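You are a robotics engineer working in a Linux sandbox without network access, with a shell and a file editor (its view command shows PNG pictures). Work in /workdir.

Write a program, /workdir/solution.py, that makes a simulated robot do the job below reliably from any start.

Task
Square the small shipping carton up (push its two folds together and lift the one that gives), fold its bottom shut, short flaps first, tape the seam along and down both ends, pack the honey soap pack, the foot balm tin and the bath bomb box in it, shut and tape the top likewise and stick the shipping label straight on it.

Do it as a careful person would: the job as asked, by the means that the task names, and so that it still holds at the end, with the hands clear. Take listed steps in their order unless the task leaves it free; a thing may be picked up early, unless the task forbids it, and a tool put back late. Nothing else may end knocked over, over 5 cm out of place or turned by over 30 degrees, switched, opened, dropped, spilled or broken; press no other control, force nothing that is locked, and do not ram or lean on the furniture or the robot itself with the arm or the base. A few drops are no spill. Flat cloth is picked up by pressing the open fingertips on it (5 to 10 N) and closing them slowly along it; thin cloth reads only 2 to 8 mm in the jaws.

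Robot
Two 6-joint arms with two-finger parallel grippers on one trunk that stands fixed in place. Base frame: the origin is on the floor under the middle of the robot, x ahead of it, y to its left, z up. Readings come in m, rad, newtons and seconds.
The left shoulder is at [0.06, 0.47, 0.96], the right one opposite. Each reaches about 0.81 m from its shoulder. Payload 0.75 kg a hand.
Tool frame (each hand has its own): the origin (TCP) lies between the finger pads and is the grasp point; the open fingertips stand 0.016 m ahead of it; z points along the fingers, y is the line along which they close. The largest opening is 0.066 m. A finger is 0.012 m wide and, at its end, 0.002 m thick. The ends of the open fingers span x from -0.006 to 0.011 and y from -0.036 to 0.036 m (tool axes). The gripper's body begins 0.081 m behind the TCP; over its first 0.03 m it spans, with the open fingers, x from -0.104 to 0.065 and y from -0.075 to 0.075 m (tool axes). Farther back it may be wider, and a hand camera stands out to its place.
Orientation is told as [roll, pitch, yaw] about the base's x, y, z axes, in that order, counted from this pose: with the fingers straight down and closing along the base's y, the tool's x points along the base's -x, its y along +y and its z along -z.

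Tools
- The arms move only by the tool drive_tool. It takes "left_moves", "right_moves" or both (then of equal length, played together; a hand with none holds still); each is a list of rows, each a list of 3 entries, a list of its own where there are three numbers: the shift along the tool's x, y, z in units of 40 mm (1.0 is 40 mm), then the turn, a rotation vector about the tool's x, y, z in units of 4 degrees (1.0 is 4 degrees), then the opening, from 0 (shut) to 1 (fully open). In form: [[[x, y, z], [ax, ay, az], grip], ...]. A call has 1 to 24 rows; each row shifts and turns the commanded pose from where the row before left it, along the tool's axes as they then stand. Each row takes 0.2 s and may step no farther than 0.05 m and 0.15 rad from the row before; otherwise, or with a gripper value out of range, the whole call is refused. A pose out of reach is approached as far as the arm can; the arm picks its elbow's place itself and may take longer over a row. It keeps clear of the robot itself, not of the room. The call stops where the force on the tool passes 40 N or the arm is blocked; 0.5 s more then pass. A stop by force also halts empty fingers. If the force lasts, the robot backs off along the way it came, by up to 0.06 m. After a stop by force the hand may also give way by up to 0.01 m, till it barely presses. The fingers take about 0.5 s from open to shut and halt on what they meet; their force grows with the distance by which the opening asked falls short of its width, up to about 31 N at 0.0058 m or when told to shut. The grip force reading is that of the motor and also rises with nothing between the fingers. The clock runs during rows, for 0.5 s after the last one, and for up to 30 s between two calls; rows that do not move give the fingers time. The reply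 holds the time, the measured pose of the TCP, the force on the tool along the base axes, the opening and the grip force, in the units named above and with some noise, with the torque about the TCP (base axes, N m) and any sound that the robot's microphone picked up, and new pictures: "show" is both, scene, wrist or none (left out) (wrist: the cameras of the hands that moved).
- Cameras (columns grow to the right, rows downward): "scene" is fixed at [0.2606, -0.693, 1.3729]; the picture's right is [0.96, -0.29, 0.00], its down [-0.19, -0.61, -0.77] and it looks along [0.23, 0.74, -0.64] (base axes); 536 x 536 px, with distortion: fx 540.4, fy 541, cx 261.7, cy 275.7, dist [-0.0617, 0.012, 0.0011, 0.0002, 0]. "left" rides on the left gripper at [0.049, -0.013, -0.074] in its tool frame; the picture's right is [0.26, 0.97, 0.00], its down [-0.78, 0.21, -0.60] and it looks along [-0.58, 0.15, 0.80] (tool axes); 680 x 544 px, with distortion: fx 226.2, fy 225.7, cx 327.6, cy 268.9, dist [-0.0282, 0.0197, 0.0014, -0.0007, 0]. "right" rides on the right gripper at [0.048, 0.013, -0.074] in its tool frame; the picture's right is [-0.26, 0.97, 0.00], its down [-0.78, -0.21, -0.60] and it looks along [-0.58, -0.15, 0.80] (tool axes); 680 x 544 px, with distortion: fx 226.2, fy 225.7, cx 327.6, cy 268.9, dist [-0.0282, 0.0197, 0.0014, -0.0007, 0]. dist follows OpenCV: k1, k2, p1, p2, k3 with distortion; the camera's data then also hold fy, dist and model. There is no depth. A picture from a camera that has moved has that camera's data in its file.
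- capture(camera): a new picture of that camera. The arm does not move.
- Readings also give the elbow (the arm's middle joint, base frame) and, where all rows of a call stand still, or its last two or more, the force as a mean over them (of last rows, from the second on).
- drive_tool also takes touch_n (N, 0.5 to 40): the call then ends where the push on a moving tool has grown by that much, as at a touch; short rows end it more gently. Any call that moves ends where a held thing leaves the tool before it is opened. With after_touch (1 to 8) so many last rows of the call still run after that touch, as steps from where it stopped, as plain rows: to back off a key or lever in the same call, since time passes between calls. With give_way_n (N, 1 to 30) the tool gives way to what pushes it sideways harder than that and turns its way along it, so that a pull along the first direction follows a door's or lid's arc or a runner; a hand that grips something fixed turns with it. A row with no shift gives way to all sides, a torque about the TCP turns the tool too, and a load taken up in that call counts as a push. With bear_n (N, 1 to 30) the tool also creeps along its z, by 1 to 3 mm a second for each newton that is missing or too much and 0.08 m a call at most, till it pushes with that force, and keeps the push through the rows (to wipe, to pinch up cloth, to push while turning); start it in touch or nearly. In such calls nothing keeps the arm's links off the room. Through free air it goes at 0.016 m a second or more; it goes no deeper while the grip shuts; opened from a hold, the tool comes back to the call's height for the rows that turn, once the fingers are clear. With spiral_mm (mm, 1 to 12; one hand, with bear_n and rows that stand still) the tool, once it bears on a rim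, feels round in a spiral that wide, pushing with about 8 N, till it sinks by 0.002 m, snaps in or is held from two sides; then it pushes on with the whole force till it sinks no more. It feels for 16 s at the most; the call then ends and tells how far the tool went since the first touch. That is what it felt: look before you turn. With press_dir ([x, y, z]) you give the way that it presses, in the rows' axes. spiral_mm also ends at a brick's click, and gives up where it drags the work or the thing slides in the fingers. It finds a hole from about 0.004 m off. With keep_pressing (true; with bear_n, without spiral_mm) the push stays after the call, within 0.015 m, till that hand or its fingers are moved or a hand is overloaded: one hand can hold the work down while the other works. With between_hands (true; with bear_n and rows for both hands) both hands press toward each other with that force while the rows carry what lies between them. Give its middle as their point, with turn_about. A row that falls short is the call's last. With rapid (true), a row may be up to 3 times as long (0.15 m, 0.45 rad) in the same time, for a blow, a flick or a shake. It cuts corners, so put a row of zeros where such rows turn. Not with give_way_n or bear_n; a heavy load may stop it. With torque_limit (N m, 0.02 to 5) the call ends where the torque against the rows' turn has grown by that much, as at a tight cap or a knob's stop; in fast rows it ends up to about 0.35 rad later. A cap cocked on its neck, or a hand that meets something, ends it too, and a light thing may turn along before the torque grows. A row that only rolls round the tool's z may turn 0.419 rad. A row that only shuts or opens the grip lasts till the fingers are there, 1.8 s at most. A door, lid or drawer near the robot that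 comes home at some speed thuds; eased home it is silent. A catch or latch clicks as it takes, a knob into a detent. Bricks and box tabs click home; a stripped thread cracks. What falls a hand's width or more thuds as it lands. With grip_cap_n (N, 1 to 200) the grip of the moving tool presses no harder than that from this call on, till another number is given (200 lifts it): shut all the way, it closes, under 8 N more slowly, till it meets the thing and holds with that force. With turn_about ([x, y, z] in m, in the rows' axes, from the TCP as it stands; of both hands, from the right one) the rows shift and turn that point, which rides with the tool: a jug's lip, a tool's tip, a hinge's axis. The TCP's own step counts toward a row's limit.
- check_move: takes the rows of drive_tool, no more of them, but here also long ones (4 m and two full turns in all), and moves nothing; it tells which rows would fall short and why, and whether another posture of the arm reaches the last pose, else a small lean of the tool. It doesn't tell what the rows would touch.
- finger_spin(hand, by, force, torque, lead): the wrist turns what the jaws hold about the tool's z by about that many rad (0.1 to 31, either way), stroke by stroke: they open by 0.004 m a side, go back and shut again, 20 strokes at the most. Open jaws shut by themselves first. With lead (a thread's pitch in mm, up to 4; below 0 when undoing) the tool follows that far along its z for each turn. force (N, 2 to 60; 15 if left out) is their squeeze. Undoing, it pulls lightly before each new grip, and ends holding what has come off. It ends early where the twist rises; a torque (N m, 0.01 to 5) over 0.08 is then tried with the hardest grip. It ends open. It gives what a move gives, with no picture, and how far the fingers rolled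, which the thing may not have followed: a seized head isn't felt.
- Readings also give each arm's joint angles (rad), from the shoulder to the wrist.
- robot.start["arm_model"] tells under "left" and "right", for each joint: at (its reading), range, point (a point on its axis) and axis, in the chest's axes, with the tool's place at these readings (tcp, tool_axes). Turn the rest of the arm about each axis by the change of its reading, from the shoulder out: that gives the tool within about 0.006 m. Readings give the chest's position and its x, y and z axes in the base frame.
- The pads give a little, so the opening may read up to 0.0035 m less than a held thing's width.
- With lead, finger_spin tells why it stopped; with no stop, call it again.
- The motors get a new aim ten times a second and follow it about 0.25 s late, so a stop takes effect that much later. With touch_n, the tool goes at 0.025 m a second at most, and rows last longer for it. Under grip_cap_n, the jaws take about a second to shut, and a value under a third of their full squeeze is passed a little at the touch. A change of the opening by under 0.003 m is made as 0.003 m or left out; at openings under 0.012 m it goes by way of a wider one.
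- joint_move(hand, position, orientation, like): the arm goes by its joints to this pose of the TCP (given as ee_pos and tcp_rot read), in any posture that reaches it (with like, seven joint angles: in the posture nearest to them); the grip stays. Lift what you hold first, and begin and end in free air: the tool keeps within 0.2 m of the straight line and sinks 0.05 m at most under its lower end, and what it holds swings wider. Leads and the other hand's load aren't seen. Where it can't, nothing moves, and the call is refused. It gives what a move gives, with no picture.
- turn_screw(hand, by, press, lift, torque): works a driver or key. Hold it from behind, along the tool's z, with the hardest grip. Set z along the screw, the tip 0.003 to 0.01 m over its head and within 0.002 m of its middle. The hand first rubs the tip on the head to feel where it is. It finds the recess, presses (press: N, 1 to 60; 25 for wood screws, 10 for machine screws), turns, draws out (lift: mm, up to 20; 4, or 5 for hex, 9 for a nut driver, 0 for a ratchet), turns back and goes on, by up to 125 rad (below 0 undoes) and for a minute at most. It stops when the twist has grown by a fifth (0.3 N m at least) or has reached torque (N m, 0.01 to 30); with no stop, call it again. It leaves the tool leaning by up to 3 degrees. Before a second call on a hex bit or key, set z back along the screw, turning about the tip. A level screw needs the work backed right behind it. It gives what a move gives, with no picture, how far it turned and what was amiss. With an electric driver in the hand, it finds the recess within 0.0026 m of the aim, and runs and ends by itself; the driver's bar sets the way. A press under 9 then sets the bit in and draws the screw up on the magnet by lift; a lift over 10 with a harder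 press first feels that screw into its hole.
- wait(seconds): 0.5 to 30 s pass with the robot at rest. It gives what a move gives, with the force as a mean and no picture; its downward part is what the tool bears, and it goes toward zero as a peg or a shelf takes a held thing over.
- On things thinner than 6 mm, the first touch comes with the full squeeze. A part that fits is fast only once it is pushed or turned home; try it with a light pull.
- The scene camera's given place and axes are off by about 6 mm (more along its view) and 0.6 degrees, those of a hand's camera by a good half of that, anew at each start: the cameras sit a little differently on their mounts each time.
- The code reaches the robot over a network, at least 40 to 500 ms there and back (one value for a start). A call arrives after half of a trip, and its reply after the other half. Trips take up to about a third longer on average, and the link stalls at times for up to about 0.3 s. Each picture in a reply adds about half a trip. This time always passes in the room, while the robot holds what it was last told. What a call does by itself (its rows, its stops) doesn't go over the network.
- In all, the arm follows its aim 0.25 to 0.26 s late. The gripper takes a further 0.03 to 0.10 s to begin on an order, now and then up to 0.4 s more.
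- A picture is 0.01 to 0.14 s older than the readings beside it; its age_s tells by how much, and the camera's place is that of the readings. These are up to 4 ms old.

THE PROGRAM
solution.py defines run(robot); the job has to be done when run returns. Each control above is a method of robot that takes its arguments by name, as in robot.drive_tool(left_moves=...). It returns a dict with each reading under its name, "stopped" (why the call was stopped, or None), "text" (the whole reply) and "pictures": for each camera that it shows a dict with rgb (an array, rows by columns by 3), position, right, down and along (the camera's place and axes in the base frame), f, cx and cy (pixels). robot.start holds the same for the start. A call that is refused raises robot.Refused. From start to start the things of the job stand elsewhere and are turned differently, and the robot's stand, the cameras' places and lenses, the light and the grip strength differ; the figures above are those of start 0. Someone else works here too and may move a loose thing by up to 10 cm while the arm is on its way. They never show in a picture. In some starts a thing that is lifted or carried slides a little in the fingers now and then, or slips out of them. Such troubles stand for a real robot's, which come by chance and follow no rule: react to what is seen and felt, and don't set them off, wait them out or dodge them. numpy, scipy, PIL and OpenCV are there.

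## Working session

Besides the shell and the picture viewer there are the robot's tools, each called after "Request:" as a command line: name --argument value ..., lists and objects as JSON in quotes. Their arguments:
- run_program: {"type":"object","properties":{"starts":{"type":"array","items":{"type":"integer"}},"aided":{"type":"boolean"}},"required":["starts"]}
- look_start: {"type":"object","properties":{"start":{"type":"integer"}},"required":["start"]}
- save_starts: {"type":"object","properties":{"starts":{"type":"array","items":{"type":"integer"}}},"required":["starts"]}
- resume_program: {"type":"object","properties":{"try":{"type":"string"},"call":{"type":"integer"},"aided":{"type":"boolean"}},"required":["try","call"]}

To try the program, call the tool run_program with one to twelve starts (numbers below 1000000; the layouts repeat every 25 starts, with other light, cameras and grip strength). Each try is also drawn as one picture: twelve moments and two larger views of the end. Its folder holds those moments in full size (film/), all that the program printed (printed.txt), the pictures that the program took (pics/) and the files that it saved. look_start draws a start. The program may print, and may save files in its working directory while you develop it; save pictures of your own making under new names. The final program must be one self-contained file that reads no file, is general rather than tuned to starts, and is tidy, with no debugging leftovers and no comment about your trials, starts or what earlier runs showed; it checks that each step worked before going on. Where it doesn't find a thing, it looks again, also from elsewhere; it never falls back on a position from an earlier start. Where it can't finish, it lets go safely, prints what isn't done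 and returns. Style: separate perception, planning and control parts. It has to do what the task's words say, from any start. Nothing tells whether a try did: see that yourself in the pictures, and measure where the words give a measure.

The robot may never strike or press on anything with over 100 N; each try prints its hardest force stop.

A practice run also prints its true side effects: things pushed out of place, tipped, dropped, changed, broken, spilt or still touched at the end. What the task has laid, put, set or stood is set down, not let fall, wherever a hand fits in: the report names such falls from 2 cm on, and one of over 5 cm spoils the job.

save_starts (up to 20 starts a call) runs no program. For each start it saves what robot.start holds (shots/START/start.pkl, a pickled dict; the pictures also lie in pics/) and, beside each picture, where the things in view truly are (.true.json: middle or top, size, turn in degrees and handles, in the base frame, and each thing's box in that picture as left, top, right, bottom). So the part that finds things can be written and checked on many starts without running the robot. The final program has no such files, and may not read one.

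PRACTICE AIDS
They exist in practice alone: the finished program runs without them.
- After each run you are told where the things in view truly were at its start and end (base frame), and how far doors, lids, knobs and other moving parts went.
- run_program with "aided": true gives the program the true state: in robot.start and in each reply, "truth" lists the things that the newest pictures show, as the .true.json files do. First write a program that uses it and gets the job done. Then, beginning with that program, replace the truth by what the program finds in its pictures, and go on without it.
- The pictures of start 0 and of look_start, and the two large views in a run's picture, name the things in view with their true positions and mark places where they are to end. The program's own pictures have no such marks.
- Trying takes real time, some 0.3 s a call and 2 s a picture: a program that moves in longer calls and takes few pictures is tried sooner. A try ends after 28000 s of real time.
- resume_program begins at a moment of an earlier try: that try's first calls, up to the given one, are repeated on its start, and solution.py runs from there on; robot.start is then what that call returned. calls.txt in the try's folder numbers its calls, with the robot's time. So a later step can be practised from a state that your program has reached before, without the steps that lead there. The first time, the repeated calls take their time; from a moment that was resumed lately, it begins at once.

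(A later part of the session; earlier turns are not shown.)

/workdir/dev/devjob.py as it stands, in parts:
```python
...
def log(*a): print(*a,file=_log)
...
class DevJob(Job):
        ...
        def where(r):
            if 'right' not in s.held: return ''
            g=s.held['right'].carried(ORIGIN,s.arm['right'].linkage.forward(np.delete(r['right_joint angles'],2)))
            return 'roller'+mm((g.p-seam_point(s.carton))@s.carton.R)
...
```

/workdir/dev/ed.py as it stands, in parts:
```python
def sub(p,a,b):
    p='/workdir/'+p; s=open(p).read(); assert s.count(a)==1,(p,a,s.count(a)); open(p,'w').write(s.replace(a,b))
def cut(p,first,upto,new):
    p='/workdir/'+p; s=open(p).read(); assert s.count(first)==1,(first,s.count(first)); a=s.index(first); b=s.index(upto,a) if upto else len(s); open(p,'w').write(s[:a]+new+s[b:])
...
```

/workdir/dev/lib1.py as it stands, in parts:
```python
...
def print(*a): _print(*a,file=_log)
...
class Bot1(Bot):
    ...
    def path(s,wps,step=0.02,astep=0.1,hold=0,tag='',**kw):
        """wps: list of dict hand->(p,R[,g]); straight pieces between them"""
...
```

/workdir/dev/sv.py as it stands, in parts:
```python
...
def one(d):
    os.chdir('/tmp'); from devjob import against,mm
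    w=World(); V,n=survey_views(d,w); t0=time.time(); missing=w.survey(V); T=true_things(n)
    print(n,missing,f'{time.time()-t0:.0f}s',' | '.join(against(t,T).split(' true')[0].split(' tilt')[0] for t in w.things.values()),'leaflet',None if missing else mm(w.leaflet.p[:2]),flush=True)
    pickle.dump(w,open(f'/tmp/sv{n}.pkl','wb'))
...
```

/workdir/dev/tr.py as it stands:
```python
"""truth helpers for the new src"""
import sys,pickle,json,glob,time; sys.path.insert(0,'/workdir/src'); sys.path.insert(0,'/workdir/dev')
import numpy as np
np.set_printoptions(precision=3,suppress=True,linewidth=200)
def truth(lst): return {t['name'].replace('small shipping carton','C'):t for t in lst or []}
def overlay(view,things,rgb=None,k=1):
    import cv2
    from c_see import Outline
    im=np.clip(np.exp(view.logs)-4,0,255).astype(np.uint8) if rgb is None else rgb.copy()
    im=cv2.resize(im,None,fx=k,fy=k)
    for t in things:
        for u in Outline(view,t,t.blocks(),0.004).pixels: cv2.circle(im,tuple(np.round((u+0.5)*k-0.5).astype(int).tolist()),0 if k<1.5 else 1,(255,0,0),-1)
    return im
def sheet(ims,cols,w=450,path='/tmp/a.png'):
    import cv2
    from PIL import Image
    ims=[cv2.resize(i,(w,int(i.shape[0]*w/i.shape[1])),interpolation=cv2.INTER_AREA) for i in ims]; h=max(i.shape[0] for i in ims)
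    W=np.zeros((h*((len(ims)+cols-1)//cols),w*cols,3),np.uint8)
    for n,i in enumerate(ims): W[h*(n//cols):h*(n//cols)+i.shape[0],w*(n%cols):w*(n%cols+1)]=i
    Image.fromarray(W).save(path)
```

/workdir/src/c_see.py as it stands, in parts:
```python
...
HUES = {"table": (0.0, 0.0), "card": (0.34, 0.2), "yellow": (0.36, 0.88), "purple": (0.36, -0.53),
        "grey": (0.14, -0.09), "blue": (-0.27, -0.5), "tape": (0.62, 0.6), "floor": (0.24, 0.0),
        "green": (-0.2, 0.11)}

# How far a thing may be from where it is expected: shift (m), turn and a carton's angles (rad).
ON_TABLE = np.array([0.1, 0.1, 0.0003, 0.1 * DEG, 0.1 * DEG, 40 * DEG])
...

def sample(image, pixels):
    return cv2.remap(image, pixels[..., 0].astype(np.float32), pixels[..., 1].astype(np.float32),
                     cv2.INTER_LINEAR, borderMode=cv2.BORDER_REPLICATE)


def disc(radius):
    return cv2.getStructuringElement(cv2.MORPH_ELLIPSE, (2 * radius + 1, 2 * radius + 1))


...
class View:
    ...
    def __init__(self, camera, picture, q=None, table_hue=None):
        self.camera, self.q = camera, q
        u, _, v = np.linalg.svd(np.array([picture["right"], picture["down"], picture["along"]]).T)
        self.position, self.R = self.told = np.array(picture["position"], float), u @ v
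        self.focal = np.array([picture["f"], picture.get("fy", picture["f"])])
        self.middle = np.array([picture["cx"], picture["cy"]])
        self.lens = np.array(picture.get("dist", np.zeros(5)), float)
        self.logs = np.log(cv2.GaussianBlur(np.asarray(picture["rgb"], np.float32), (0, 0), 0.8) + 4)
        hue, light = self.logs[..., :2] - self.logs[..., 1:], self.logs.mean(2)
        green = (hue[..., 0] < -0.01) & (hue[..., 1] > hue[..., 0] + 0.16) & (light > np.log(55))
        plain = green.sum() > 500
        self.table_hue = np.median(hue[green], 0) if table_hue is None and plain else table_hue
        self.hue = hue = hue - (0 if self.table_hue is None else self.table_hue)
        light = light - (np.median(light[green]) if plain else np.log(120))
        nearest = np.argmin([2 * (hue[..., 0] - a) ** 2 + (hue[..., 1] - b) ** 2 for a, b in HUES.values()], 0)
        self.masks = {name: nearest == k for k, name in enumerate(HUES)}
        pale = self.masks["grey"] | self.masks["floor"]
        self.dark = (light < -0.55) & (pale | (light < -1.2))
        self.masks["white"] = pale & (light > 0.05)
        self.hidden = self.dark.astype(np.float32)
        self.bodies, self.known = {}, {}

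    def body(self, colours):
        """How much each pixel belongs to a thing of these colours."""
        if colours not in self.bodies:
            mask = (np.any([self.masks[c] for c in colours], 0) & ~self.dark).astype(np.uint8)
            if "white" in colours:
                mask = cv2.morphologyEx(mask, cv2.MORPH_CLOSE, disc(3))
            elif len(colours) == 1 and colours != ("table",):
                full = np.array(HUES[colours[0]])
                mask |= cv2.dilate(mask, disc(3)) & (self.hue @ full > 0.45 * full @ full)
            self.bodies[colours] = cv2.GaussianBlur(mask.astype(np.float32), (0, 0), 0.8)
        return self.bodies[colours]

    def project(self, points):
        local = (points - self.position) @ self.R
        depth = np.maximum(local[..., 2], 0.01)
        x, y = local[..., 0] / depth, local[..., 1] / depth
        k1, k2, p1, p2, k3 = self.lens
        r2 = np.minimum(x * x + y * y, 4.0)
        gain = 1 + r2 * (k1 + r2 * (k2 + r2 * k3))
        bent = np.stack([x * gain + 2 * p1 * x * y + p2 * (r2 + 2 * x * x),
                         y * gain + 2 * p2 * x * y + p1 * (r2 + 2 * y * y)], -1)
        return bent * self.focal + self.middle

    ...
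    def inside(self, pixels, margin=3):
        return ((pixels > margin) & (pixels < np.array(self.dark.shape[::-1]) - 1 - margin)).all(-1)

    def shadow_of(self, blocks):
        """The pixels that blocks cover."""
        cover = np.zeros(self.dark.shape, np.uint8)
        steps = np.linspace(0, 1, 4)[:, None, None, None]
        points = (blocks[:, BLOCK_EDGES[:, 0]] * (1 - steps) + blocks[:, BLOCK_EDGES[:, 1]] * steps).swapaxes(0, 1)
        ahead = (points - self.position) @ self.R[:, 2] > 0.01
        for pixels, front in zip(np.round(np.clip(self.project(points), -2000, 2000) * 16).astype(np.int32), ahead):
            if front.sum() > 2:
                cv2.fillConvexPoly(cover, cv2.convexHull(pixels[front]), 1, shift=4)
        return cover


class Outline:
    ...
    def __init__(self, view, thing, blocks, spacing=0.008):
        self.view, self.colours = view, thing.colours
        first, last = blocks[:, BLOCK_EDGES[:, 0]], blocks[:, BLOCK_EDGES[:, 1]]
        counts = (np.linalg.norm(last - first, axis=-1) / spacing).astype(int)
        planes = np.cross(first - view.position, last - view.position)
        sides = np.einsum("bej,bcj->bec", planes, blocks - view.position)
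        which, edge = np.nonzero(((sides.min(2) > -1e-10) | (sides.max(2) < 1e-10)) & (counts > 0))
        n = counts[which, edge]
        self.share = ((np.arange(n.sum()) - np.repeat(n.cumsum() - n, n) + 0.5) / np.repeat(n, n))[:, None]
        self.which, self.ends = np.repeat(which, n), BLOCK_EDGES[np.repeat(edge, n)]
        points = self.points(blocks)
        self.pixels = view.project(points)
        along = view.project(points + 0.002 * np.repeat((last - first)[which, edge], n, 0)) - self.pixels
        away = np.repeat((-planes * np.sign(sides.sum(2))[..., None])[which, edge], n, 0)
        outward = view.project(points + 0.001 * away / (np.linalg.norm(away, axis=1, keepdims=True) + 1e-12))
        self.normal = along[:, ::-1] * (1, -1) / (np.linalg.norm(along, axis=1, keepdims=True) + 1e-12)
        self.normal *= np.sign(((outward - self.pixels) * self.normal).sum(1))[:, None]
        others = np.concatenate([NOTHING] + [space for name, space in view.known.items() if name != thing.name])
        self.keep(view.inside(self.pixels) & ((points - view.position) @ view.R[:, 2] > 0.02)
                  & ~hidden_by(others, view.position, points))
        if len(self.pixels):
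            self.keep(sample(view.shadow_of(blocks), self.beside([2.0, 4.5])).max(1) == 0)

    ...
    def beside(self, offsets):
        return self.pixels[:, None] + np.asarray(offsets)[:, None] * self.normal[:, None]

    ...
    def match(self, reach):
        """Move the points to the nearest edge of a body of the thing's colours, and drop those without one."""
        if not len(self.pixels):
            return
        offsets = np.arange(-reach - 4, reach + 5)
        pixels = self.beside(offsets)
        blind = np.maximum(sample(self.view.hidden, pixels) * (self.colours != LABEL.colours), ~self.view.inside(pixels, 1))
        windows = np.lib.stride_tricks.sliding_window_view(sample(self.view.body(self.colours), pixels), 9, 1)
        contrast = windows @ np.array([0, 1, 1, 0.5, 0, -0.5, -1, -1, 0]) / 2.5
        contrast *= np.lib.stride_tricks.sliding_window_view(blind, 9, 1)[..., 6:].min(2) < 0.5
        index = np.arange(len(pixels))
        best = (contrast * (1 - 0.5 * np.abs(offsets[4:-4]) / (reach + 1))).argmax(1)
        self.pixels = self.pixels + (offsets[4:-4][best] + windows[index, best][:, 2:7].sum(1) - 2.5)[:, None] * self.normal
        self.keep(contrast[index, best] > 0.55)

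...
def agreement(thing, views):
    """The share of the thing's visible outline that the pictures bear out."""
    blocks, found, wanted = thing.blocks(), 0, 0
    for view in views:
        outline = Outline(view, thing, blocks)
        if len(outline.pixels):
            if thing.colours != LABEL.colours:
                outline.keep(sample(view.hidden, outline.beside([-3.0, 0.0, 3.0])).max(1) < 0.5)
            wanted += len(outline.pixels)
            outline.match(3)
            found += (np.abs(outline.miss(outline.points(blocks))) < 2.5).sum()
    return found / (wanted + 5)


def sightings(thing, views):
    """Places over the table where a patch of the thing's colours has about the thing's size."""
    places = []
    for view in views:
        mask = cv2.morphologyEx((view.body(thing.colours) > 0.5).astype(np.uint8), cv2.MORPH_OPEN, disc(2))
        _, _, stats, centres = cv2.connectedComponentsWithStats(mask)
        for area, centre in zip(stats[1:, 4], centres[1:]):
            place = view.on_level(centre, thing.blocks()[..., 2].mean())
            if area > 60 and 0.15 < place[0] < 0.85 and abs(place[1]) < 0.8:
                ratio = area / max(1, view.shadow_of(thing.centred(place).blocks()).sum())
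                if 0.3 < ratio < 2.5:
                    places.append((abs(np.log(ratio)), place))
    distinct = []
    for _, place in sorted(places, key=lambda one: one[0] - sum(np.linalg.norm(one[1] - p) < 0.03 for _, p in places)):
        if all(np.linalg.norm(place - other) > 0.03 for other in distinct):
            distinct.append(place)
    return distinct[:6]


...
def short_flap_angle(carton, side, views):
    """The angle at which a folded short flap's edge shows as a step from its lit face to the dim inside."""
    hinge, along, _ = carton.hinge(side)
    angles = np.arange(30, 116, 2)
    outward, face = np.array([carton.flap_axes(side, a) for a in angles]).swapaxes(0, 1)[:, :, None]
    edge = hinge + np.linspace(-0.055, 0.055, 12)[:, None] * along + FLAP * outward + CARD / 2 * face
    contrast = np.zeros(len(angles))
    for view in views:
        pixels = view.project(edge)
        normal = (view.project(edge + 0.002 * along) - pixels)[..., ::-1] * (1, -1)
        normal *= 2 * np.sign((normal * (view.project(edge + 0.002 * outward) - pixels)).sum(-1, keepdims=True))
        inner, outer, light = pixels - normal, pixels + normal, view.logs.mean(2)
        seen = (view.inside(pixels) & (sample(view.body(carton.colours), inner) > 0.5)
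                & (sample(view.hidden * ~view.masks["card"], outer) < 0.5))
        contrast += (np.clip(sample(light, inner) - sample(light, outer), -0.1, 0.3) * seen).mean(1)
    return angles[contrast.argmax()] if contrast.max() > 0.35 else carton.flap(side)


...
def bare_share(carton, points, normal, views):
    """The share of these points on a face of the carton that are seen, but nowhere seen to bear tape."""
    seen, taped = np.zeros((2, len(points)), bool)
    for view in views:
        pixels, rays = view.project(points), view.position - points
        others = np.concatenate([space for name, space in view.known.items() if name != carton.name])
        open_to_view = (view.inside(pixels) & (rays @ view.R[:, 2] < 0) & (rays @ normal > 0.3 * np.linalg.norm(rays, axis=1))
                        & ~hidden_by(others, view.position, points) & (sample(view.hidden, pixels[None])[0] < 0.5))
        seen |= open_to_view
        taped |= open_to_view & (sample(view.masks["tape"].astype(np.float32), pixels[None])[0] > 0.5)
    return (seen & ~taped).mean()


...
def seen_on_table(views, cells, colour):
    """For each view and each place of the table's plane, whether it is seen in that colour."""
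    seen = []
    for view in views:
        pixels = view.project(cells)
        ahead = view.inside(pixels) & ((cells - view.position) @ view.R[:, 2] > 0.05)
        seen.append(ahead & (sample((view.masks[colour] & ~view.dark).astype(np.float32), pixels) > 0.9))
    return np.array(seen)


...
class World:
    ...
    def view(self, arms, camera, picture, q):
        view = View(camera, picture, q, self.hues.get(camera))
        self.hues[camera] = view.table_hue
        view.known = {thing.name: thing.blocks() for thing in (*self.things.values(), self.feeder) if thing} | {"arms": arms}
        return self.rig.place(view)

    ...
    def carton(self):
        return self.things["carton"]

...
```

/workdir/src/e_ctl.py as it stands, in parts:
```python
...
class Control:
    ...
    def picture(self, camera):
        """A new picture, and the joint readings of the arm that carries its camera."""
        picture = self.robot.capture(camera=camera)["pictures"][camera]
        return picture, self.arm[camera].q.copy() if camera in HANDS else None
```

```bash
cd /workdir && cat src/g_job.py; cat src/head.txt; cat dev/devjob.py
```

```text
from f_work import *

# ======================================================================
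# The job, step by step
# ======================================================================

SQUARE = 68
ATTEMPTS = 3
RIPS_ON_AN_END = 2
LYING_AZIMUTHS = (-110, -100, -90, -80, -70, -60)
SEALING_AZIMUTHS = (-20, -28, -36, -44, -52)


class Job(Worker):
    """Each step starts from what is known of the things, so that it can be taken up again after a failure."""

    def __init__(self, robot):
        super().__init__(robot)
        self.gun_stroke = self.arrangement = None

    def square_up(self):
        for _ in range(5):
            if self.carton.flat:
                self.bring(lambda carton: self.plan.squaring(carton, self.folding_station), LYING_AZIMUTHS)
                self.open_out()
            elif self.carton.fold < SQUARE:
                self.bend()
            else:
                return
        raise Failed("the carton does not stay open")

    def open_out(self):
        """Push the two folds together, and lift the far one."""
        stroke = self.ready("carton", self.plan.opening)
        self.follow(stroke, 1, step=0.01)
        found = self.control.press(left=-8 * Z, right=-8 * Z)
        way = [pose.but(found["right"]) for pose in stroke.way[2:]]
        self.control.follow(step=0.008, right=way, left=bracing(stop_pose(self.carton, 70).but(found["left"]), way))
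        self.control.follow(left=stroke.partner.way[0], right=way[-1].but(0.04 * Z))
        self.find(self.carton.bent(0, 20), self.carton.bent(0, 40), self.carton)

    def bend(self):
        """Open the carton far beyond square, so that it springs back to square."""
        stroke = self.ready("carton", self.plan.bending)
        carton = self.carton
        half, square, beyond = bending_ways(carton)
        self.follow(stroke, 1, step=0.01)
        found = self.control.press(left=-8 * Z)["left"]
        stop, *leaving = (pose.but(found) for pose in stop_leaving_way(carton))
        first = stop_pose(carton, 70).but(found) if carton.fold < 45 else stop
        self.control.follow(step=0.01, right=half[2:], left=bracing(first, half[2:]))
        self.control.follow(step=0.01, angle=0.15, right=square, left=bracing(stop, square))
        found = self.control.press(0.008, right=beyond[0].push - square[-1].push)["right"]
        self.control.follow(left=leaving)
        self.control.follow(step=0.008, right=[pose.but(found) for pose in beyond])
        slid = carton.at(carton.p - 0.025 * carton.R[:, 0])
        self.find(slid.bent(0, 90), carton.bent(0, 65), carton.bent(0, 40), carton)

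    def stand_up(self):
        """Stand the squared carton on its top flaps."""
        def standing_up(carton):
            return self.plan.standing_up(carton, self.folding_station)

        for _ in range(3):
            if self.carton.R[2, 2] > 0.9:
                return
            if standing_up(self.carton).room <= 0:
                self.bring(lambda carton: iter([standing_up(carton)]), LYING_AZIMUTHS)
            stroke = self.ready("carton", standing_up)
            self.lug(stroke)
            self.find(stroke.places[-1], self.carton)
        raise Failed("the carton does not stand")

    def fold_short_flaps(self):
        for _ in range(6):
            sides = [side for side in (NEAR, FAR) if self.carton.flap(side) < LEVEL]
            if not sides:
                return
            self.bring(self.plan.short_flaps, FOLDING_AZIMUTHS)
            if len(sides) == 2 and abs(self.carton.fold - 90) > 3:
                stroke = self.ready("carton", self.plan.truing)
                self.lug(stroke)
                self.find(stroke.places[-1].bent(0, 90))
            else:
                self.hook(sides[0])
        raise Failed("the short flaps do not stay down")

    def crease(self, hand, way, braced=True):
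        """Push a flap over; the other hand holds against it."""
        brace = {OTHER[hand]: bracing(self.arm[OTHER[hand]].pose, way)} if braced else {}
        self.control.steer(unit((way[3].tip - way[0].tip) * (1, 1, 0)), **{hand: way}, **brace)
        self.control.follow(step=0.008, **{one: poses[-1] for one, poses in {hand: way, **brace}.items()})

    def hook(self, side):
        stroke = self.ready("carton", lambda carton: self.plan.short_flap(carton, side))
        hand, brace = stroke.hand, stroke.partner
        self.pinch(brace)
        grip = self.arm[brace.hand].pose
        self.crease(hand, stroke.way[1:])
        self.control.wait(4)
        back = [pose.but(push=(0, 0, 0)) for pose in stroke.way[-2::-1]]
        self.control.follow(**{hand: back, brace.hand: bracing(grip, back)})
        self.control.grip(**{brace.hand: PINCH_OPENING})
        self.control.follow(**{brace.hand: brace.way[0]})
        carton = self.find(self.carton.folded(side, 90), self.carton)
        self.note(carton.folded(side, short_flap_angle(carton, side, self.views)))

    def fold_long_flaps(self):
        for _ in range(3):
            if self.carton.shut:
                return
            self.bring(self.plan.sealing, SEALING_AZIMUTHS)
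            second = self.ready("carton", self.plan.long_flaps)
            first, pinch = second.partner, second.partner.partner
            if pinch:
                self.pinch(pinch)
            self.crease(first.hand, first.way[1:], braced=pinch is not None)
            self.control.press(0.006, **{first.hand: -8 * Z})
            if pinch:
                self.control.grip(left=PINCH_OPENING)
                self.control.follow(left=pinch.way[0])
            self.busy.add(first.hand)
            self.begin(second)
            self.crease(second.hand, second.way[1:])
            self.control.press(0.006, **{second.hand: -6 * Z})
            self.control.wait(4)
            self.busy.clear()
            self.control.follow(step=0.01, **{one.hand: one.way[-1].back(0.08).but(push=(0, 0, 0)) for one in (first, second)})
            self.find(*(self.carton.folded(sides, 50) for sides in ([RIGHT, LEFT], RIGHT, LEFT)), self.carton)
        raise Failed("the long flaps do not stay down")

    def fetch_gun(self):
        self.gun_stroke = self.ready(GUN.name, self.plan.fetching)
        arm, (_, grip, low, high) = self.arm["right"], self.gun_stroke.way
        self.control.follow(step=0.01, right=grip)
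        self.control.grip(right=0.0)
        self.check_grip("right", GUN_HANDLE)
        self.held["right"], arm.load = gun_in_hand(), GUN_HALF_LIFTED
        self.control.follow(step=0.01, right=low.but(width=0.0))
        arm.load = GUN_LIFTED
        self.control.follow(step=0.012, right=high.but(width=0.0))
        self.check_grip("right", GUN_HANDLE)

    def return_gun(self):
        arm, (above, grip, _, _) = self.arm["right"], self.gun_stroke.way
        self.travel("right", self.gun_stroke.postures[-1])
        self.control.settle("right")
        self.control.follow(right=grip.but(0.13 * Z, 0.0))
        arm.load = GUN_HALF_LIFTED
        self.control.follow(step=0.008, right=grip.but(0.004 * Z, 0.0))
        arm.load = None
        self.let_go("right", 0.05)
        self.control.follow(right=above.but(0.04 * Z, 0.05))

    def sight_gun(self):
        """Bring the gun upright to the carton's far end, and see how it hangs in the hand."""
        for _ in range(3):
            gun = self.held["right"]
            stroke = self.plan.taping(self.carton.folded(range(4), 90), gun)
            self.make_way(stroke)
            self.begin(stroke)
            self.busy, hand = {"right"}, self.arm["right"].now
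            self.held["right"] = gun_in_view(gun, hand, self.watch(gun.carried(ORIGIN, hand).p + 0.04 * Z))
            if np.linalg.norm(self.held["right"].p - gun.p) < 0.02:
                return
        raise Failed("the tape gun does not stay put in the hand")

    def set_roller(self, leg):
        """Bring the roller onto the card for a leg of the taping stroke; the way over which it is to roll."""
        coming, rolling = tape_ways(self.carton, self.held["right"])[leg]
        self.control.follow(step=0.012, right=coming)
        self.control.press(0.035, right=rolling[0].push)
        way = unit(rolling[0].push)
        found = way * ((self.arm["right"].pose.p - rolling[0].p) @ way)
        gun = self.held["right"]
        self.held["right"] = gun.at(gun.p - found @ rolling[0].R)
        return [pose.but(found) for pose in rolling]

    def roll_end(self, leg):
        """Roll the tape onto an end wall; until it has been heard to unwind far enough, go over it again and harder."""
        before = self.control.rips
        way = self.set_roller(leg)
        for harder, poses in ((1.0, way), (1.3, way[::-1] + way)):
            self.control.follow(step=0.005, right=[pose.but(push=harder * pose.push) for pose in poses])
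            if self.control.rips - before >= RIPS_ON_AN_END:
                return

    def tape(self):
        """Hold the long flaps shut, and roll the tape up the far end, along the seam and down the near end."""
        self.bring(self.plan.sealing, SEALING_AZIMUTHS)
        self.fetch_gun()
        self.sight_gun()
        hold = self.ready("carton", self.plan.hold)
        self.follow(hold, slice(1, None), step=0.006)
        self.control.press(0.008, left=-16 * Z)
        self.busy = set(HANDS)
        carton = self.find(self.carton.folded(range(4), 90))
        self.roll_end(0)
        top = self.set_roller(1)
        self.control.follow(step=0.007, right=top[:2])
        self.busy = {"right"}
        self.control.follow(left=hold.way[0])
        steady = self.plan.steady(carton, self.plan.taping(carton, self.held["right"]))
        self.begin(steady)
        self.follow(steady, slice(1, None), step=0.01)
        self.control.press(0.008, left=-12 * Z)
        for pose in top[2:]:
            self.control.follow(step=0.007, right=pose)
        self.roll_end(2)
        self.control.follow(step=0.012, right=tape_ways(carton, self.held["right"])[3][0])
        self.control.follow(left=steady.way[1::-1])
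        self.busy.clear()
        self.return_gun()
        if untaped(self.find(carton), self.views) > 0.35:
            self.find(carton, carton.folded([RIGHT, LEFT], 53))
            raise Failed("the tape does not lie on the seam")

    def turn_over(self):
        self.bring(lambda carton: iter([self.plan.turning(carton)]), (-65, -50, -35, -20))
        stroke = self.ready("carton", self.plan.turning)
        self.clamp(stroke)
        self.find(stroke.places[-1].upended(), self.carton)

    def splay(self):
        """Bend the long flaps outward, to make room for the hand."""
        def splaying(carton):
            yield self.plan.splaying(carton)

        for _ in range(3):
            if max(self.carton.flap([RIGHT, LEFT])) < -25:
                return
            self.bring(splaying, (-60, -45, -30, -15, 0))
            self.lug(self.ready("carton", self.plan.splaying))
            self.find(self.carton.folded([RIGHT, LEFT], SPLAYED), self.carton)
        raise Failed("the long flaps do not stay open")

    def pack(self):
        self.splay()
        self.arrangement = self.arrangement or self.plan.arrangement(self.packing_station)
        for name in (name for name in GOODS_NAMES if name in self.world.things):
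            def planning(good):
                return self.plan.packing_in(good, self.carton, self.arrangement)

            def packing(carton):
                yield Stroke(self.plan.arranging(carton, self.arrangement))
                yield self.plan.packing_in(self.world.things[name], carton, self.arrangement)

            if planning(self.world.things[name]).room <= 0 and not self.parked(self.world.things[name]):
                self.park(name)
            self.bring(packing, PACKING_AZIMUTHS, self.packing_station)
            self.move_good(name, planning)
            self.world.things.pop(name)
            self.find(self.carton)

    def label(self):
        self.bring(self.plan.labelling, (-45, -30, -15, 0))
        peel = self.ready(LABEL.name, lambda label: self.plan.peeling(label, self.carton))
        self.control.follow(step=0.008, left=peel.way[1:3])
        self.control.grip(left=0.0)
        self.control.follow(step=0.006, left=[pose.but(width=0.0) for pose in peel.way[3:]])
        self.held["left"] = label_in_hand(peel.way[2])
        lay = self.plan.laying(self.carton)
        self.begin(lay)
        self.control.follow(step=0.005, left=lay.way[1:-3])
        self.busy.add("left")
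        self.dab(self.plan.dabbing(self.carton, DABS[:1], lay), stay=True)
        self.let_go("left", lay.way[-3].width)
        self.control.follow(step=0.005, left=lay.way[-3:])
        self.busy.clear()
        self.control.follow(right=self.arm["right"].pose.but(0.03 * Z, push=(0, 0, 0)))
        self.rest("left")
        self.dab(self.plan.dabbing(self.carton, DABS))
        self.find(label_place(self.carton))

    def dab(self, stroke, stay=False):
        self.begin(stroke)
        for above, spot in zip(stroke.way[1::3], stroke.way[2::3]):
            self.control.follow(step=0.01, right=[above, spot])
            self.control.press(0.008, right=-8 * Z)
            if not stay:
                self.control.follow(right=above)

    def free_hands(self):
        """Let go of the work, back off from it, and put the gun back."""
        self.busy.clear()
        for hand, arm in self.arm.items():
            if hand not in self.held or self.held[hand].name != GUN.name:
                self.let_go(hand, max(arm.pose.width, min(arm.width + 0.02, OPEN)))
            with contextlib.suppress(Failed):
                self.control.follow(**{hand: arm.now.back(0.03).but(0.03 * Z, arm.pose.width)})
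        if "right" in self.held:
            self.return_gun()

    def recover(self):
        self.free_hands()
        if self.plan:
            self.find(self.carton)

    def withdraw(self):
        self.free_hands()
        self.rest(*HANDS)

    def steps(self):
        closing = [("fold the short flaps", self.fold_short_flaps), ("fold the long flaps", self.fold_long_flaps),
                   ("tape the seam", self.tape)]
        return ([("find the things", self.survey), ("make room", self.clear_table),
                 ("square the carton up", self.square_up), ("stand it up", self.stand_up)]
                + [(words + " of the bottom", step) for words, step in closing]
                + [("turn the carton over", self.turn_over), ("pack the goods", self.pack)]
                + [(words + " of the top", step) for words, step in closing]
                + [("stick the label on", self.label), ("take the hands away", lambda: self.rest(*HANDS))])

    def attempt(self, words, step):
        """Whether a step comes off, if need be after getting free of a failure."""
        for attempt in range(ATTEMPTS):
            try:
                if attempt:
                    self.recover()
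                step()
                return True
            except Failed as failure:
                print(f"Trouble in the step '{words}': {failure}")
        return False


def run(robot):
    job = Job(robot)
    steps = job.steps()
    for done, (words, step) in enumerate(steps):
        if not job.attempt(words, step):
            job.attempt("let go", job.withdraw)
            print("Not done: " + "; ".join(words for words, _ in steps[done:]))
            return
    print("The carton is packed, taped and labelled.")
"""Square up a shipping carton, tape its bottom, pack it, tape its top and label it, with two soft arms.

The file runs from the general to the particular: geometry, models of the things, perception,
planning, control, and last the steps of the job.
"""
"""the real Job with logging against the truth, checkpoints and a stop"""
import sys,os,glob,pickle,time,traceback,warnings; warnings.filterwarnings('ignore')
sys.path.insert(0,'/workdir/dev')
from tr import truth
import f_work,g_job,c_see,e_ctl
from g_job import *
_log=open('log.txt','a',buffering=1)
def log(*a): print(*a,file=_log)
def mm(v): return '['+' '.join('%.0f'%x for x in np.atleast_1d(v)*1e3)+']'
def ints(v): return '['+' '.join('%.0f'%x for x in np.atleast_1d(v))+']'
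LIMIT=2400
TRACE=set()
class Spy:
    where=None
    def __init__(s,robot): s.robot=robot; s.start=robot.start; s.Refused=robot.Refused; s.n=0; s.time=robot.start['time']; s.truth={}; s.last=robot.start
    def __getattr__(s,name):
        def call(**k):
            r=getattr(s.robot,name)(**k); s.n+=1
            if 'time' in r: s.time=r['time']; s.last=r
            if s.time-s.start['time']>LIMIT: raise RuntimeError('dev time limit')
            if name=='capture': s.truth.update(truth(r.get('truth')))
            else: s.truth={}
            if r.get('heard'): log('      heard',r['heard'],'#%d'%s.n,s.where(r) if s.where else '')
            if r.get('stopped'): log('      STOP',r['stopped'][:90],'#%d'%s.n,*(f"{h}{mm(r[h+'_ee_pos'])} F{ints(r[h+'_ft_force'])}" for h in HANDS))
            return r
        return call
NAMES={'tape gun':'blue tape gun','label':'shipping label'}
def against(thing,T):
    if thing is None: return 'None'
    if thing.name!='carton':
        t=T.get(NAMES.get(thing.name,thing.name)); p=thing.p+(thing.R@[-.1415,.0505,0] if thing.name==GUN.name else 0)
        o=f'{thing.name[:9]} {mm(p)} {azimuth_of(thing.R[:,0]):.0f}'
        return o+(f" err{mm(p-t['centre'])} yaw {t['yaw']} tilt {t['tilt']}" if t else '')
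    o=f'carton {mm(thing.middle)} az{thing.azimuth:.1f} {ints(thing.angles[:5])}'
    C=thing.blocks().mean(1); W=[np.array(t['centre']) for k,t in T.items() if k=='C' or k.endswith(' wall')]
    if W:
        E=np.array([C[np.linalg.norm(C[:4]-w,axis=1).argmin()]-w for w in W]); o+=f' err{mm(E.mean(0))}~{np.linalg.norm(E-E.mean(0),axis=1).max()*1e3:.0f}'
        A={}
        for k,t in T.items():
            if k.endswith(' flap'):
                H=[thing.wall(i)[0]+s*HINGE_HEIGHT[i]*thing.R[:,2] for s in (1,-1) for i in range(4)]
                A[int(np.linalg.norm(np.array(H)-t['pivot'],axis=1).argmin())]=t['now']
        g=lambda r:' '.join('%.0f'%A[i] if i in A else '?' for i in r)
        o+=f" true fold {T.get('C left wall',{}).get('now','?')} [{g(range(4))}] [{g(range(4,8))}] yaw {T.get('C',{}).get('yaw','?')} tilt {T.get('C',{}).get('tilt','?')}"
    return o
class DevControl(Control):
    verbose=False
    def tell(s,tag,hands):
        o=f'    {tag} #{s.robot.n}'
        for h in hands:
            a=s.arm[h]; o+=f' {h[0].upper()}{mm(a.now.p)} lag{mm(a.lag)} a{np.linalg.norm(turn_vector(a.now.R.T@a.pose.R))/DEG:.1f} w{a.width*1e3:.1f} F{ints(a.force)}'
        log(o)
    def follow(s,step=0.02,angle=0.1,hold=0,**ways):
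        f=sys._getframe(1)
        while f.f_code.co_name in ('follow','grip','pinch') : f=f.f_back
        name=f.f_code.co_name; e_ctl.ROWS_PER_CALL=2 if name+'/2' in TRACE else 24
        if name in TRACE and all(isinstance(w,list) for w in ways.values()):
            for k,poses in enumerate(zip(*ways.values())):
                super().follow(step,angle,0,**dict(zip(ways,poses))); s.tell(f'  {name}.{k}',ways); s.job.peek()
            return
        super().follow(step,angle,hold,**ways)
        if name=='steer':
            if name in TRACE: s.tell('  steer '+' '.join(ints(s.arm[h].pose.push) for h in ways),ways); s.job.peek()
        elif name not in ('begin','settle','press'): s.tell(f'{name}:{f.f_lineno}',ways)
    def press(s,*a,**k):
        r=super().press(*a,**k); s.tell('press '+' '.join(mm(v) for v in r.values()),k); return r
class DevJob(Job):
    def __init__(s,robot):
        f_work.Control=DevControl; super().__init__(Spy(robot)); s.spy=s.control.robot
        s.control.job=s
        def where(r):
            if 'right' not in s.held: return ''
            g=s.held['right'].carried(ORIGIN,s.arm['right'].linkage.forward(np.delete(r['right_joint angles'],2)))
            return 'roller'+mm((g.p-seam_point(s.carton))@s.carton.R)
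        s.spy.where=where
        def wrap_(mod,name):
            real=getattr(c_see,name)
            def call(*a):
                t0=time.process_time(); r=real(*a); views=a[-1]
                shown=r.carried(ORIGIN,a[1]) if name=='gun_in_view' else r
                log(f'  {name} #{s.spy.n} t{s.spy.time:.0f}',against(shown,s.spy.truth),'' if r is None else f'agree {agreement(shown,views):.2f}',f'{time.process_time()-t0:.0f}s')
                if r is None: log('     expected',against(a[0][0] if name=='locate' else a[0],s.spy.truth))
                with open('looks.pkl','ab') as f: pickle.dump((name,s.spy.n,a[:-1],[(v.camera,v.q,v.call,v.table_hue,v.known) for v in views],s.world.rig.errors,dict(s.spy.truth),r),f)
                return r
            setattr(mod,name,call)
        wrap_(f_work,'locate'); wrap_(f_work,'confirm'); wrap_(g_job,'gun_in_view')
    def peek(s,camera='scene'):
        s.spy.capture(camera=camera); log('        ',against(s.carton,s.spy.truth).split(' err')[-1],*[against(t.carried(ORIGIN,s.arm[h].now),s.spy.truth) for h,t in s.held.items()])
    def set_roller(s,leg):
        r=super().set_roller(leg); log('    roller in hand',mm(s.held['right'].p)); s.peek(); return r
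    def hook(s,side):
        super().hook(side); log('  flap seen at',s.carton.flap(side)); s.save(s.k)
    def look(s,*cameras):
        views=super().look(*cameras)
        for k,v in enumerate(views): v.call=s.spy.n-len(views)+1+k
        return views
    def survey(s):
        super().survey(); T=truth(s.spy.start.get('truth'))
        for t in s.world.things.values(): log('  ',against(t,T))
        log('   edge %.2f leaflet'%-s.world.margin(np.array([0.0,-0.1,0])),mm(s.world.leaflet.p),'offsets',(s.world.rig.errors[[*range(6),*range(18,24)]]/DEG).round(1),'seal',mm(s.folding_station.middle[:2]),round(s.folding_station.azimuth),'pack',mm(s.packing_station.middle[:2]),round(s.packing_station.azimuth))
    def ready(s,name,planning):
        k=super().ready(name,planning); log(f'  ready for {sys._getframe(1).f_code.co_name} #{s.spy.n} {k.hand} room {k.room*1e3:.0f}',(f'to {mm(k.places[-1].middle)} {azimuth_of(k.places[-1].R[:,0]):.0f}' if k.places else '')); s.save(s.k); return k
    def find(s,*g):
        r=super().find(*g); s.save(s.k); return r
    def save(s,k):
        state={n:v for n,v in vars(s).items() if n not in ('control','spy','views')}
        with open('state.pkl','ab') as f: pickle.dump((s.spy.n,s.spy.time,s.spy.last['right_ee_pos'],s.spy.last['left_ee_pos'],k,state),f)
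    def restore(s):
        st=s.spy.start
        for name in sorted(glob.glob('/workdir/runs/*/state.pkl'),reverse=True):
            hit=None
            with open(name,'rb') as f:
                while True:
                    try: n,t,r,l,k,state=pickle.load(f)
                    except Exception: break
                    if -0.06<st['time']-t<8 and np.allclose(r,st['right_ee_pos'],atol=1e-3) and np.allclose(l,st['left_ee_pos'],atol=1e-3): hit=n,k,state
            if hit:
                n,k,state=hit; vars(s).update(state); s.control.arm=s.arm; [setattr(t,'shape',GUN.shape) for t in s.world.things.values() if t.name==GUN.name]; s.spy.n=n; s.plan=Planner(s.world); log('restored',name,n,k); return k
        raise RuntimeError('no checkpoint')
def go(robot,stop=None,tries=2,job=DevJob,limit=2400,trace=()):
    global LIMIT; LIMIT=limit; TRACE.update(trace)
    j=job(robot); first=j.restore() if robot.start['time']>0 else 0; words=''
    try:
        for k,(words,step) in list(enumerate(j.steps()))[first:]:
            j.k=k
            if k: j.save(k)
            if k==stop: break
            log(f'== {k} {words} #{j.spy.n} t{j.spy.time:.0f} cpu{time.process_time():.0f}')
            for attempt in range(tries):
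                try:
                    if attempt: j.recover()
                    step(); break
                except Failed as e:
                    log('!! FAILED',e,' < '.join(f'{x.name}:{x.lineno}' for x in traceback.extract_tb(e.__traceback__)[:0:-1]),f'#{j.spy.n}')
            else: print('gave up at',words); break
        log(f'== end #{j.spy.n} t{j.spy.time:.0f} cpu{time.process_time():.0f}')
    except Exception: log(traceback.format_exc()); print('crash at',words)
```

```bash
cd /workdir && cp -r src /tmp/src_072 && grep -n "logs\|\.masks\|\.hue\|\.hidden\|\.dark" dev/*.py | cut -c1-170; cat dev/sv.py | head -40; cat dev/ed.py
```

```text
dev/tr.py:9:    im=np.clip(np.exp(view.logs)-4,0,255).astype(np.uint8) if rgb is None else rgb.copy()
dev/v3.py:30:        m=(v.mask('grey')&(v.light>-0.1)) if k==('white',) else v.mask(*k)&~v.dark
dev/v3.py:32:    hid=v.dark.astype(np.float32); tot=np.zeros(6)
"""offline survey on the pictures of runs: sv.py 069 [starts]"""
import sys,os,warnings; warnings.filterwarnings('ignore'); sys.path.insert(0,'/workdir/dev')
from tr import *
from g_job import *
from PIL import Image
def pic(f):
    j=json.load(open(f[:-4]+'.json')); j['rgb']=np.array(Image.open(f).convert('RGB')); return j
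def cam(j):
    u,_,v=np.linalg.svd(np.array([j['right'],j['down'],j['along']]).T); return Pose(j['position'],u@v)
def survey_views(d,w):
    n=int(d.split('start')[1].strip('/')); S=pickle.load(open(f'/workdir/shots/{n%25}/start.pkl','rb'))
    files=sorted(glob.glob(d+'/pics/*.png'))[3:22]; V=[]; k={h:0 for h in HANDS}
    for f in files:
        c=f[:-4].split('_')[-1]; j=pic(f); q=None; qs={h:REST for h in HANDS}
        if c in HANDS:
            L=Linkage(c); mount=cam(S['pictures'][c]).carried(L.forward(np.delete(S[c+'_joint angles'],2)),ORIGIN)
            q=qs[c]=L.nearest(ORIGIN.carried(mount,cam(j)),[REST,*SURVEY][k[c]]); k[c]+=1
        V.append(w.view(np.concatenate([arm_blocks(Linkage(h),qs[h],OPEN) for h in HANDS]),c,j,q)); V[-1].rgb=j['rgb']
    return V,n
def true_things(n):
    T={}
    for f in glob.glob(f'/workdir/shots/{n%25}/pics/*.true.json'):
        t=json.load(open(f)); T.update(truth(t['things'] if isinstance(t,dict) else t))
    return T
def one(d):
    os.chdir('/tmp'); from devjob import against,mm
    w=World(); V,n=survey_views(d,w); t0=time.time(); missing=w.survey(V); T=true_things(n)
    print(n,missing,f'{time.time()-t0:.0f}s',' | '.join(against(t,T).split(' true')[0].split(' tilt')[0] for t in w.things.values()),'leaflet',None if missing else mm(w.leaflet.p[:2]),flush=True)
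    pickle.dump(w,open(f'/tmp/sv{n}.pkl','wb'))
if __name__=='__main__':
    import multiprocessing as mp
    mp.Pool(2).map(one,[d for d in sorted(glob.glob(f'/workdir/runs/{sys.argv[1]}_*')) if not sys.argv[2:] or d.split('start')[1] in sys.argv[2:]],1)
def sub(p,a,b):
    p='/workdir/'+p; s=open(p).read(); assert s.count(a)==1,(p,a,s.count(a)); open(p,'w').write(s.replace(a,b))
def cut(p,first,upto,new):
    p='/workdir/'+p; s=open(p).read(); assert s.count(first)==1,(first,s.count(first)); a=s.index(first); b=s.index(upto,a) if upto else len(s); open(p,'w').write(s[:a]+new+s[b:])
def stub(args):
    open('/workdir/solution.py','w').write(f'''import os,sys
os.environ['OMP_NUM_THREADS']=os.environ['OPENBLAS_NUM_THREADS']='1'
sys.path.insert(0,'/workdir/dev')
import devjob
def run(robot): devjob.go(robot,{args})
''')
```

```bash
cd /workdir && cat dev/dry.py; cat dev/lk.py dev/st.py; cat /tmp/k13.py; cat /tmp/k12.py
```

```text
"""kinematic dry run of the whole job with belief as perception"""
import sys; sys.path.insert(0,'/workdir/dev')
from mock import *
from worlds import world
import f_work,g_job,traceback
from g_job import *
def f(c): return f'({c.middle[0]*100:.0f},{c.middle[1]*100:.0f}'+(f',{c.azimuth:.0f})' if c.name=='carton' else ')')
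class Dry(Job):
    def look(s,*c): s.control.robot.pics+=len(c); return []
    def survey(s):
        s.rest(*HANDS); s.world=world(s.layout); s.plan=Planner(s.world); s.choose_stations()
    def check_grip(s,*a): pass
    def move_good(s,name,p): r=super().move_good(name,p); s.log.append(name[:2]+f(r)); return r
    def drag(s,k): super().drag(k); s.log.append('drag'+f(k.places[-1]))
    def lug(s,k): super().lug(k); s.log.append(('two' if k.partner else 'lug')+f(k.places[-1]))
    def clamp(s,k): super().clamp(k); s.log.append('clamp'+f(k.places[-1]))
f_work.locate=lambda g,v:g[0]; f_work.confirm=lambda t,v:t; g_job.gun_in_view=lambda g,h,v:g; g_job.untaped=lambda c,v:0
def one(n):
    m=Mock(n); j=Dry(m); m.control=j.control; j.layout=n; j.log=[]; t0=time.time()
    try:
        for words,step in j.steps():
            t1=time.time(); step(); j.log.append('|'+(f'{time.time()-t1:.0f}s' if time.time()-t1>15 else ''))
        res='OK'
    except Exception as e:
        res=f'FAIL {words}: {e} '+'<'.join(f'{x.name}:{x.lineno}' for x in traceback.extract_tb(e.__traceback__)[:0:-1])+' carton'+f(j.carton)
    pickle.dump((j.world,j.arrangement,j.folding_station,j.packing_station),open(f'/tmp/w{n}.pkl','wb'))
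    print(n,res,f'cpu {time.time()-t0:.0f} sim {m.t:.0f}','S'+f(j.folding_station),'P'+f(j.packing_station),'' if 'Q' in sys.argv else ' '.join(j.log),flush=True)
if __name__=='__main__':
    import multiprocessing as mp
    mp.Pool(2).map(one,[int(a) for a in sys.argv[1:] if a.isdigit()] or range(25),1)
"""looks of a run: load(run) -> list of dict(name,call,args,views(),truth,result)"""
import sys; sys.path.insert(0,'/workdir/dev')
from st import *
from PIL import Image
import os,re
def load(run):
    d=sorted(glob.glob(f'/workdir/runs/{run}*'),key=len)[0]+'/'; out=[]
    with open(d+'looks.pkl','rb') as f:
        while True:
            try: name,n,args,vs,errors,T,r=pickle.load(f)
            except EOFError: break
            out.append(dict(name=name,call=n,args=args,vs=vs,errors=errors,truth=T,result=r,dir=d))
    order=sorted({v[2] for o in out for v in o['vs']})
    files=sorted(glob.glob(d+'pics/*.png'),key=lambda p:int(os.path.basename(p).split('_')[0]))
    caps=[int(l.split()[0]) for l in open(d+'calls.txt') if l.split()[-1]=='capture']
    files=files[-len(caps):] if len(files)>=len(caps) else files
    m=dict(zip(caps[-len(files):],files))
    for o in out: o['files']=[m.get(v[2]) for v in o['vs']]
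    return out
def views(o):
    rig=Rig(); rig.errors=o['errors']; V=[]
    for (cam,q,call,hue,*known),f in zip(o['vs'],o['files']):
        assert cam in f,(cam,f)
        j=json.load(open(f[:-4]+'.json')); j=j.get('camera',j) if isinstance(j.get('camera'),dict) else j
        j['rgb']=np.array(Image.open(f).convert('RGB')); v=rig.place(View(cam,j,q,hue)); v.rgb=j['rgb']; v.known=known[0] if known else {}; V.append(v)
    return V
def at(L,call): return [o for o in L if o['call']==call][-1]
"""load checkpoints of a run"""
import sys; sys.path.insert(0,'/workdir/dev')
from tr import *
from g_job import *
def states(run):
    out=[]
    with open(sorted(glob.glob(f'/workdir/runs/{run}*'),key=len)[0]+'/state.pkl','rb') as f:
        while True:
            try: out.append(pickle.load(f))
            except EOFError: return out
def state(run,call=None):
    S=states(run); return (S[-1] if call is None else [s for s in S if s[0]==call][-1])[-1]
import sys; sys.path.insert(0,'/workdir/dev')
from lk import *
for s in (0,2,4,5,12,18):
  for o in load(f'072_start{s}'):
    if o['name']=='gun_in_view':
        g=o['result']; n=gun_in_hand(); hand=o['args'][1]; T=o['truth'].get('blue tape gun')
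        print(s,o['call'],'roller',(g.p*1e3).round(),'rot',(turn_vector(g.R@n.R.T)/DEG).round(1),'grip',((g.p+g.R@GUN_GRIP)*1e3).round(), 'true z tilt',T['tilt'],'believed',round(np.degrees(np.arccos((hand.R@g.R)[2,2]))), 'err in tool',((g.carried(ORIGIN,hand).p+(hand.R@g.R)@[-.1415,.0505,0]-T['centre'])@hand.R*1e3).round())
import re,sys,glob
for f in sorted(glob.glob(f'/workdir/runs/{sys.argv[1]}_*/log.txt')):
    L=open(f).read().split('\n'); cur=None
    for i,l in enumerate(L):
        if 'tape:194' in l or l.strip().startswith('tape:') and 'L[' in l and cur is None: cur=[]; print(); print(f.split('/')[3],end=' ')
        if cur is None: continue
        if 'heard' in l and 'roller' in l:
            m=re.search(r'roller\[(\S+) (\S+) (\S+)\]',l); n=l.count('rip'); x,y,z=m.groups()
            print(('*'*n+(z if abs(int(x))>105 and int(z)<5 else '')) if n else 'SNAP',end=' ')
        if 'roller in hand' in l:
            w=re.search(r'a(\S+) w(\S+)',L[i-1]); m=re.search(r'yaw (\S+) tilt \S+ tape gun.*err(\[.*?\]) yaw (\S+) tilt (\S+)',L[i+1])
            if m: print(f'\n    a{w[1]} w{w[2]}',l.split('hand')[1],m[2],'dyaw',round((float(m[3])-float(m[1])+90)%180-90),'tilt',m[4],end='  ')
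        if 'return_gun' in l: cur=None
```

```bash
cd /workdir && export OMP_NUM_THREADS=1 && (/usr/bin/time -v python3 dev/sv.py 072 0 2>&1 | grep -v "^\s" ; true) && PYTHONPATH=dev python3 - <<'E'
from ed import *
p='src/c_see.py'
sub(p,'''def sample(image, pixels):
    return cv2.remap(image, pixels[..., 0].astype(np.float32), pixels[..., 1].astype(np.float32),
                     cv2.INTER_LINEAR, borderMode=cv2.BORDER_REPLICATE)
''','''def sample(image, pixels):
    """A mask or a picture of bytes, read between its pixels on a scale from 0 to 1."""
    image = image * np.uint8(255) if image.dtype == bool else image
    return cv2.remap(image, pixels[..., 0].astype(np.float32), pixels[..., 1].astype(np.float32),
                     cv2.INTER_LINEAR, borderMode=cv2.BORDER_REPLICATE) / 255
''')
cut(p,'        self.logs = np.log(','    def project(self','''        logs = np.log(cv2.GaussianBlur(np.asarray(picture["rgb"], np.float32), (0, 0), 0.8) + 4)
        hue, light = logs[..., :2] - logs[..., 1:], logs.mean(2)
        green = (hue[..., 0] < -0.01) & (hue[..., 1] > hue[..., 0] + 0.16) & (light > np.log(55))
        plain = green.sum() > 500
        self.table_hue = np.median(hue[green], 0) if table_hue is None and plain else table_hue
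        self.grey = np.round(np.exp(light) - 4).astype(np.uint8)
        hue = hue - (0 if self.table_hue is None else self.table_hue)
        light = light - (np.median(light[green]) if plain else np.log(120))
        nearest = np.argmin([2 * (hue[..., 0] - a) ** 2 + (hue[..., 1] - b) ** 2 for a, b in HUES.values()], 0)
        pale = np.isin(nearest, [MATERIALS.index("grey"), MATERIALS.index("floor")])
        self.dark = (light < -0.55) & (pale | (light < -1.2))
        self.material = np.where(pale & (light > 0.05), MATERIALS.index("white"), nearest).astype(np.uint8)
        self.hue = np.clip(np.round(100 * hue), -127, 127).astype(np.int8)
        self.bodies, self.known = {}, {}

    def mask(self, *colours):
        return np.any([self.material == MATERIALS.index(colour) for colour in colours], 0) & ~self.dark

    def body(self, colours):
        """How much each pixel belongs to a thing of these colours."""
        if colours not in self.bodies:
            mask = self.mask(*colours).astype(np.uint8)
            if "white" in colours:
                mask = cv2.morphologyEx(mask, cv2.MORPH_CLOSE, disc(3))
            elif len(colours) == 1:
                full = np.array(HUES[colours[0]])
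                mask |= cv2.dilate(mask, disc(3)) & (self.hue @ full > 45 * full @ full)
            self.bodies[colours] = cv2.GaussianBlur(255 * mask, (0, 0), 0.8)
        return self.bodies[colours]

''')
sub(p,'''        "green": (-0.2, 0.11)}
''','''        "green": (-0.2, 0.11)}
MATERIALS = [*HUES, "white"]
''')
sub(p,'''                cv2.fillConvexPoly(cover, cv2.convexHull(pixels[front]), 1, shift=4)
        return cover''','''                cv2.fillConvexPoly(cover, cv2.convexHull(pixels[front]), 1, shift=4)
        return cover > 0''')
sub(p,'self.beside([2.0, 4.5])).max(1) == 0)','self.beside([2.0, 4.5])).max(1) < 0.5)')
sub(p,'sample(self.view.hidden, pixels)','sample(self.view.dark, pixels)')
sub(p,'sample(view.hidden, outline.beside','sample(view.dark, outline.beside')
sub(p,'(view.body(thing.colours) > 0.5)','(view.body(thing.colours) > 127)')
sub(p,'''        inner, outer, light = pixels - normal, pixels + normal, view.logs.mean(2)
        seen = (view.inside(pixels) & (sample(view.body(carton.colours), inner) > 0.5)
                & (sample(view.hidden * ~view.masks["card"], outer) < 0.5))
        contrast += (np.clip(sample(light, inner) - sample(light, outer), -0.1, 0.3) * seen).mean(1)''',
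'''        inner, outer = pixels - normal, pixels + normal
        seen = (view.inside(pixels) & (sample(view.body(carton.colours), inner) > 0.5)
                & (sample(view.dark & (view.material != MATERIALS.index("card")), outer) < 0.5))
        step = np.log((sample(view.grey, inner) + 0.015) / (sample(view.grey, outer) + 0.015))
        contrast += (np.clip(step, -0.1, 0.3) * seen).mean(1)''')
sub(p,'sample(view.hidden, pixels[None])','sample(view.dark, pixels[None])')
sub(p,'sample(view.masks["tape"].astype(np.float32), pixels[None])','sample(view.mask("tape"), pixels[None])')
sub(p,'sample((view.masks[colour] & ~view.dark).astype(np.float32), pixels)','sample(view.mask(colour), pixels)')
sub('dev/tr.py',"np.clip(np.exp(view.logs)-4,0,255).astype(np.uint8) if rgb is None else rgb.copy()","(view.rgb if rgb is None else rgb).copy()")
E
grep -n "hidden\b\|masks\|logs" src/*.py | cut -c1-140
cat > /tmp/mem.py <<'E'
import sys,resource; sys.path.insert(0,'/workdir/dev')
from sv import *
print(resource.getrusage(0).ru_maxrss/1e3)
one('/workdir/runs/072_start0'); print(resource.getrusage(0).ru_maxrss/1e3)
E
python3 /tmp/mem.py
```

```text
bash: line 393: /usr/bin/time: No such file or directory
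src/c_see.py:52:        logs = np.log(cv2.GaussianBlur(np.asarray(picture["rgb"], np.float32), (0, 0), 0.8) + 4)
src/c_see.py:53:        hue, light = logs[..., :2] - logs[..., 1:], logs.mean(2)
src/c_see.py:404:    hidden = cells[largest_patch(within & (seen_on_table(views, cells, "white").sum(0) > 2 + 3 * table.sum(0)))]
src/c_see.py:405:    foot = hidden[hidden[:, 0] < hidden[:, 0].min() + 0.08]
81.74
0 [] 15s carton [476 -143 747] az-96.3 [1 2 0 1 1] err[-6 -1 1]~2 | label [620 241 815] -8 err[-5 -2 0] yaw -98.0 | honey soa [416 128 754] -0 err[-6 -0 0] yaw -180.0 | bath bomb [509 258 761] 9 err[-5 -0 0] yaw 99.0 | foot balm [587 110 755] 9 err[-6 -1 -1] yaw -70.0 | tape gun [588 -475 768] -11 leaflet [767 -63]
208.34
```

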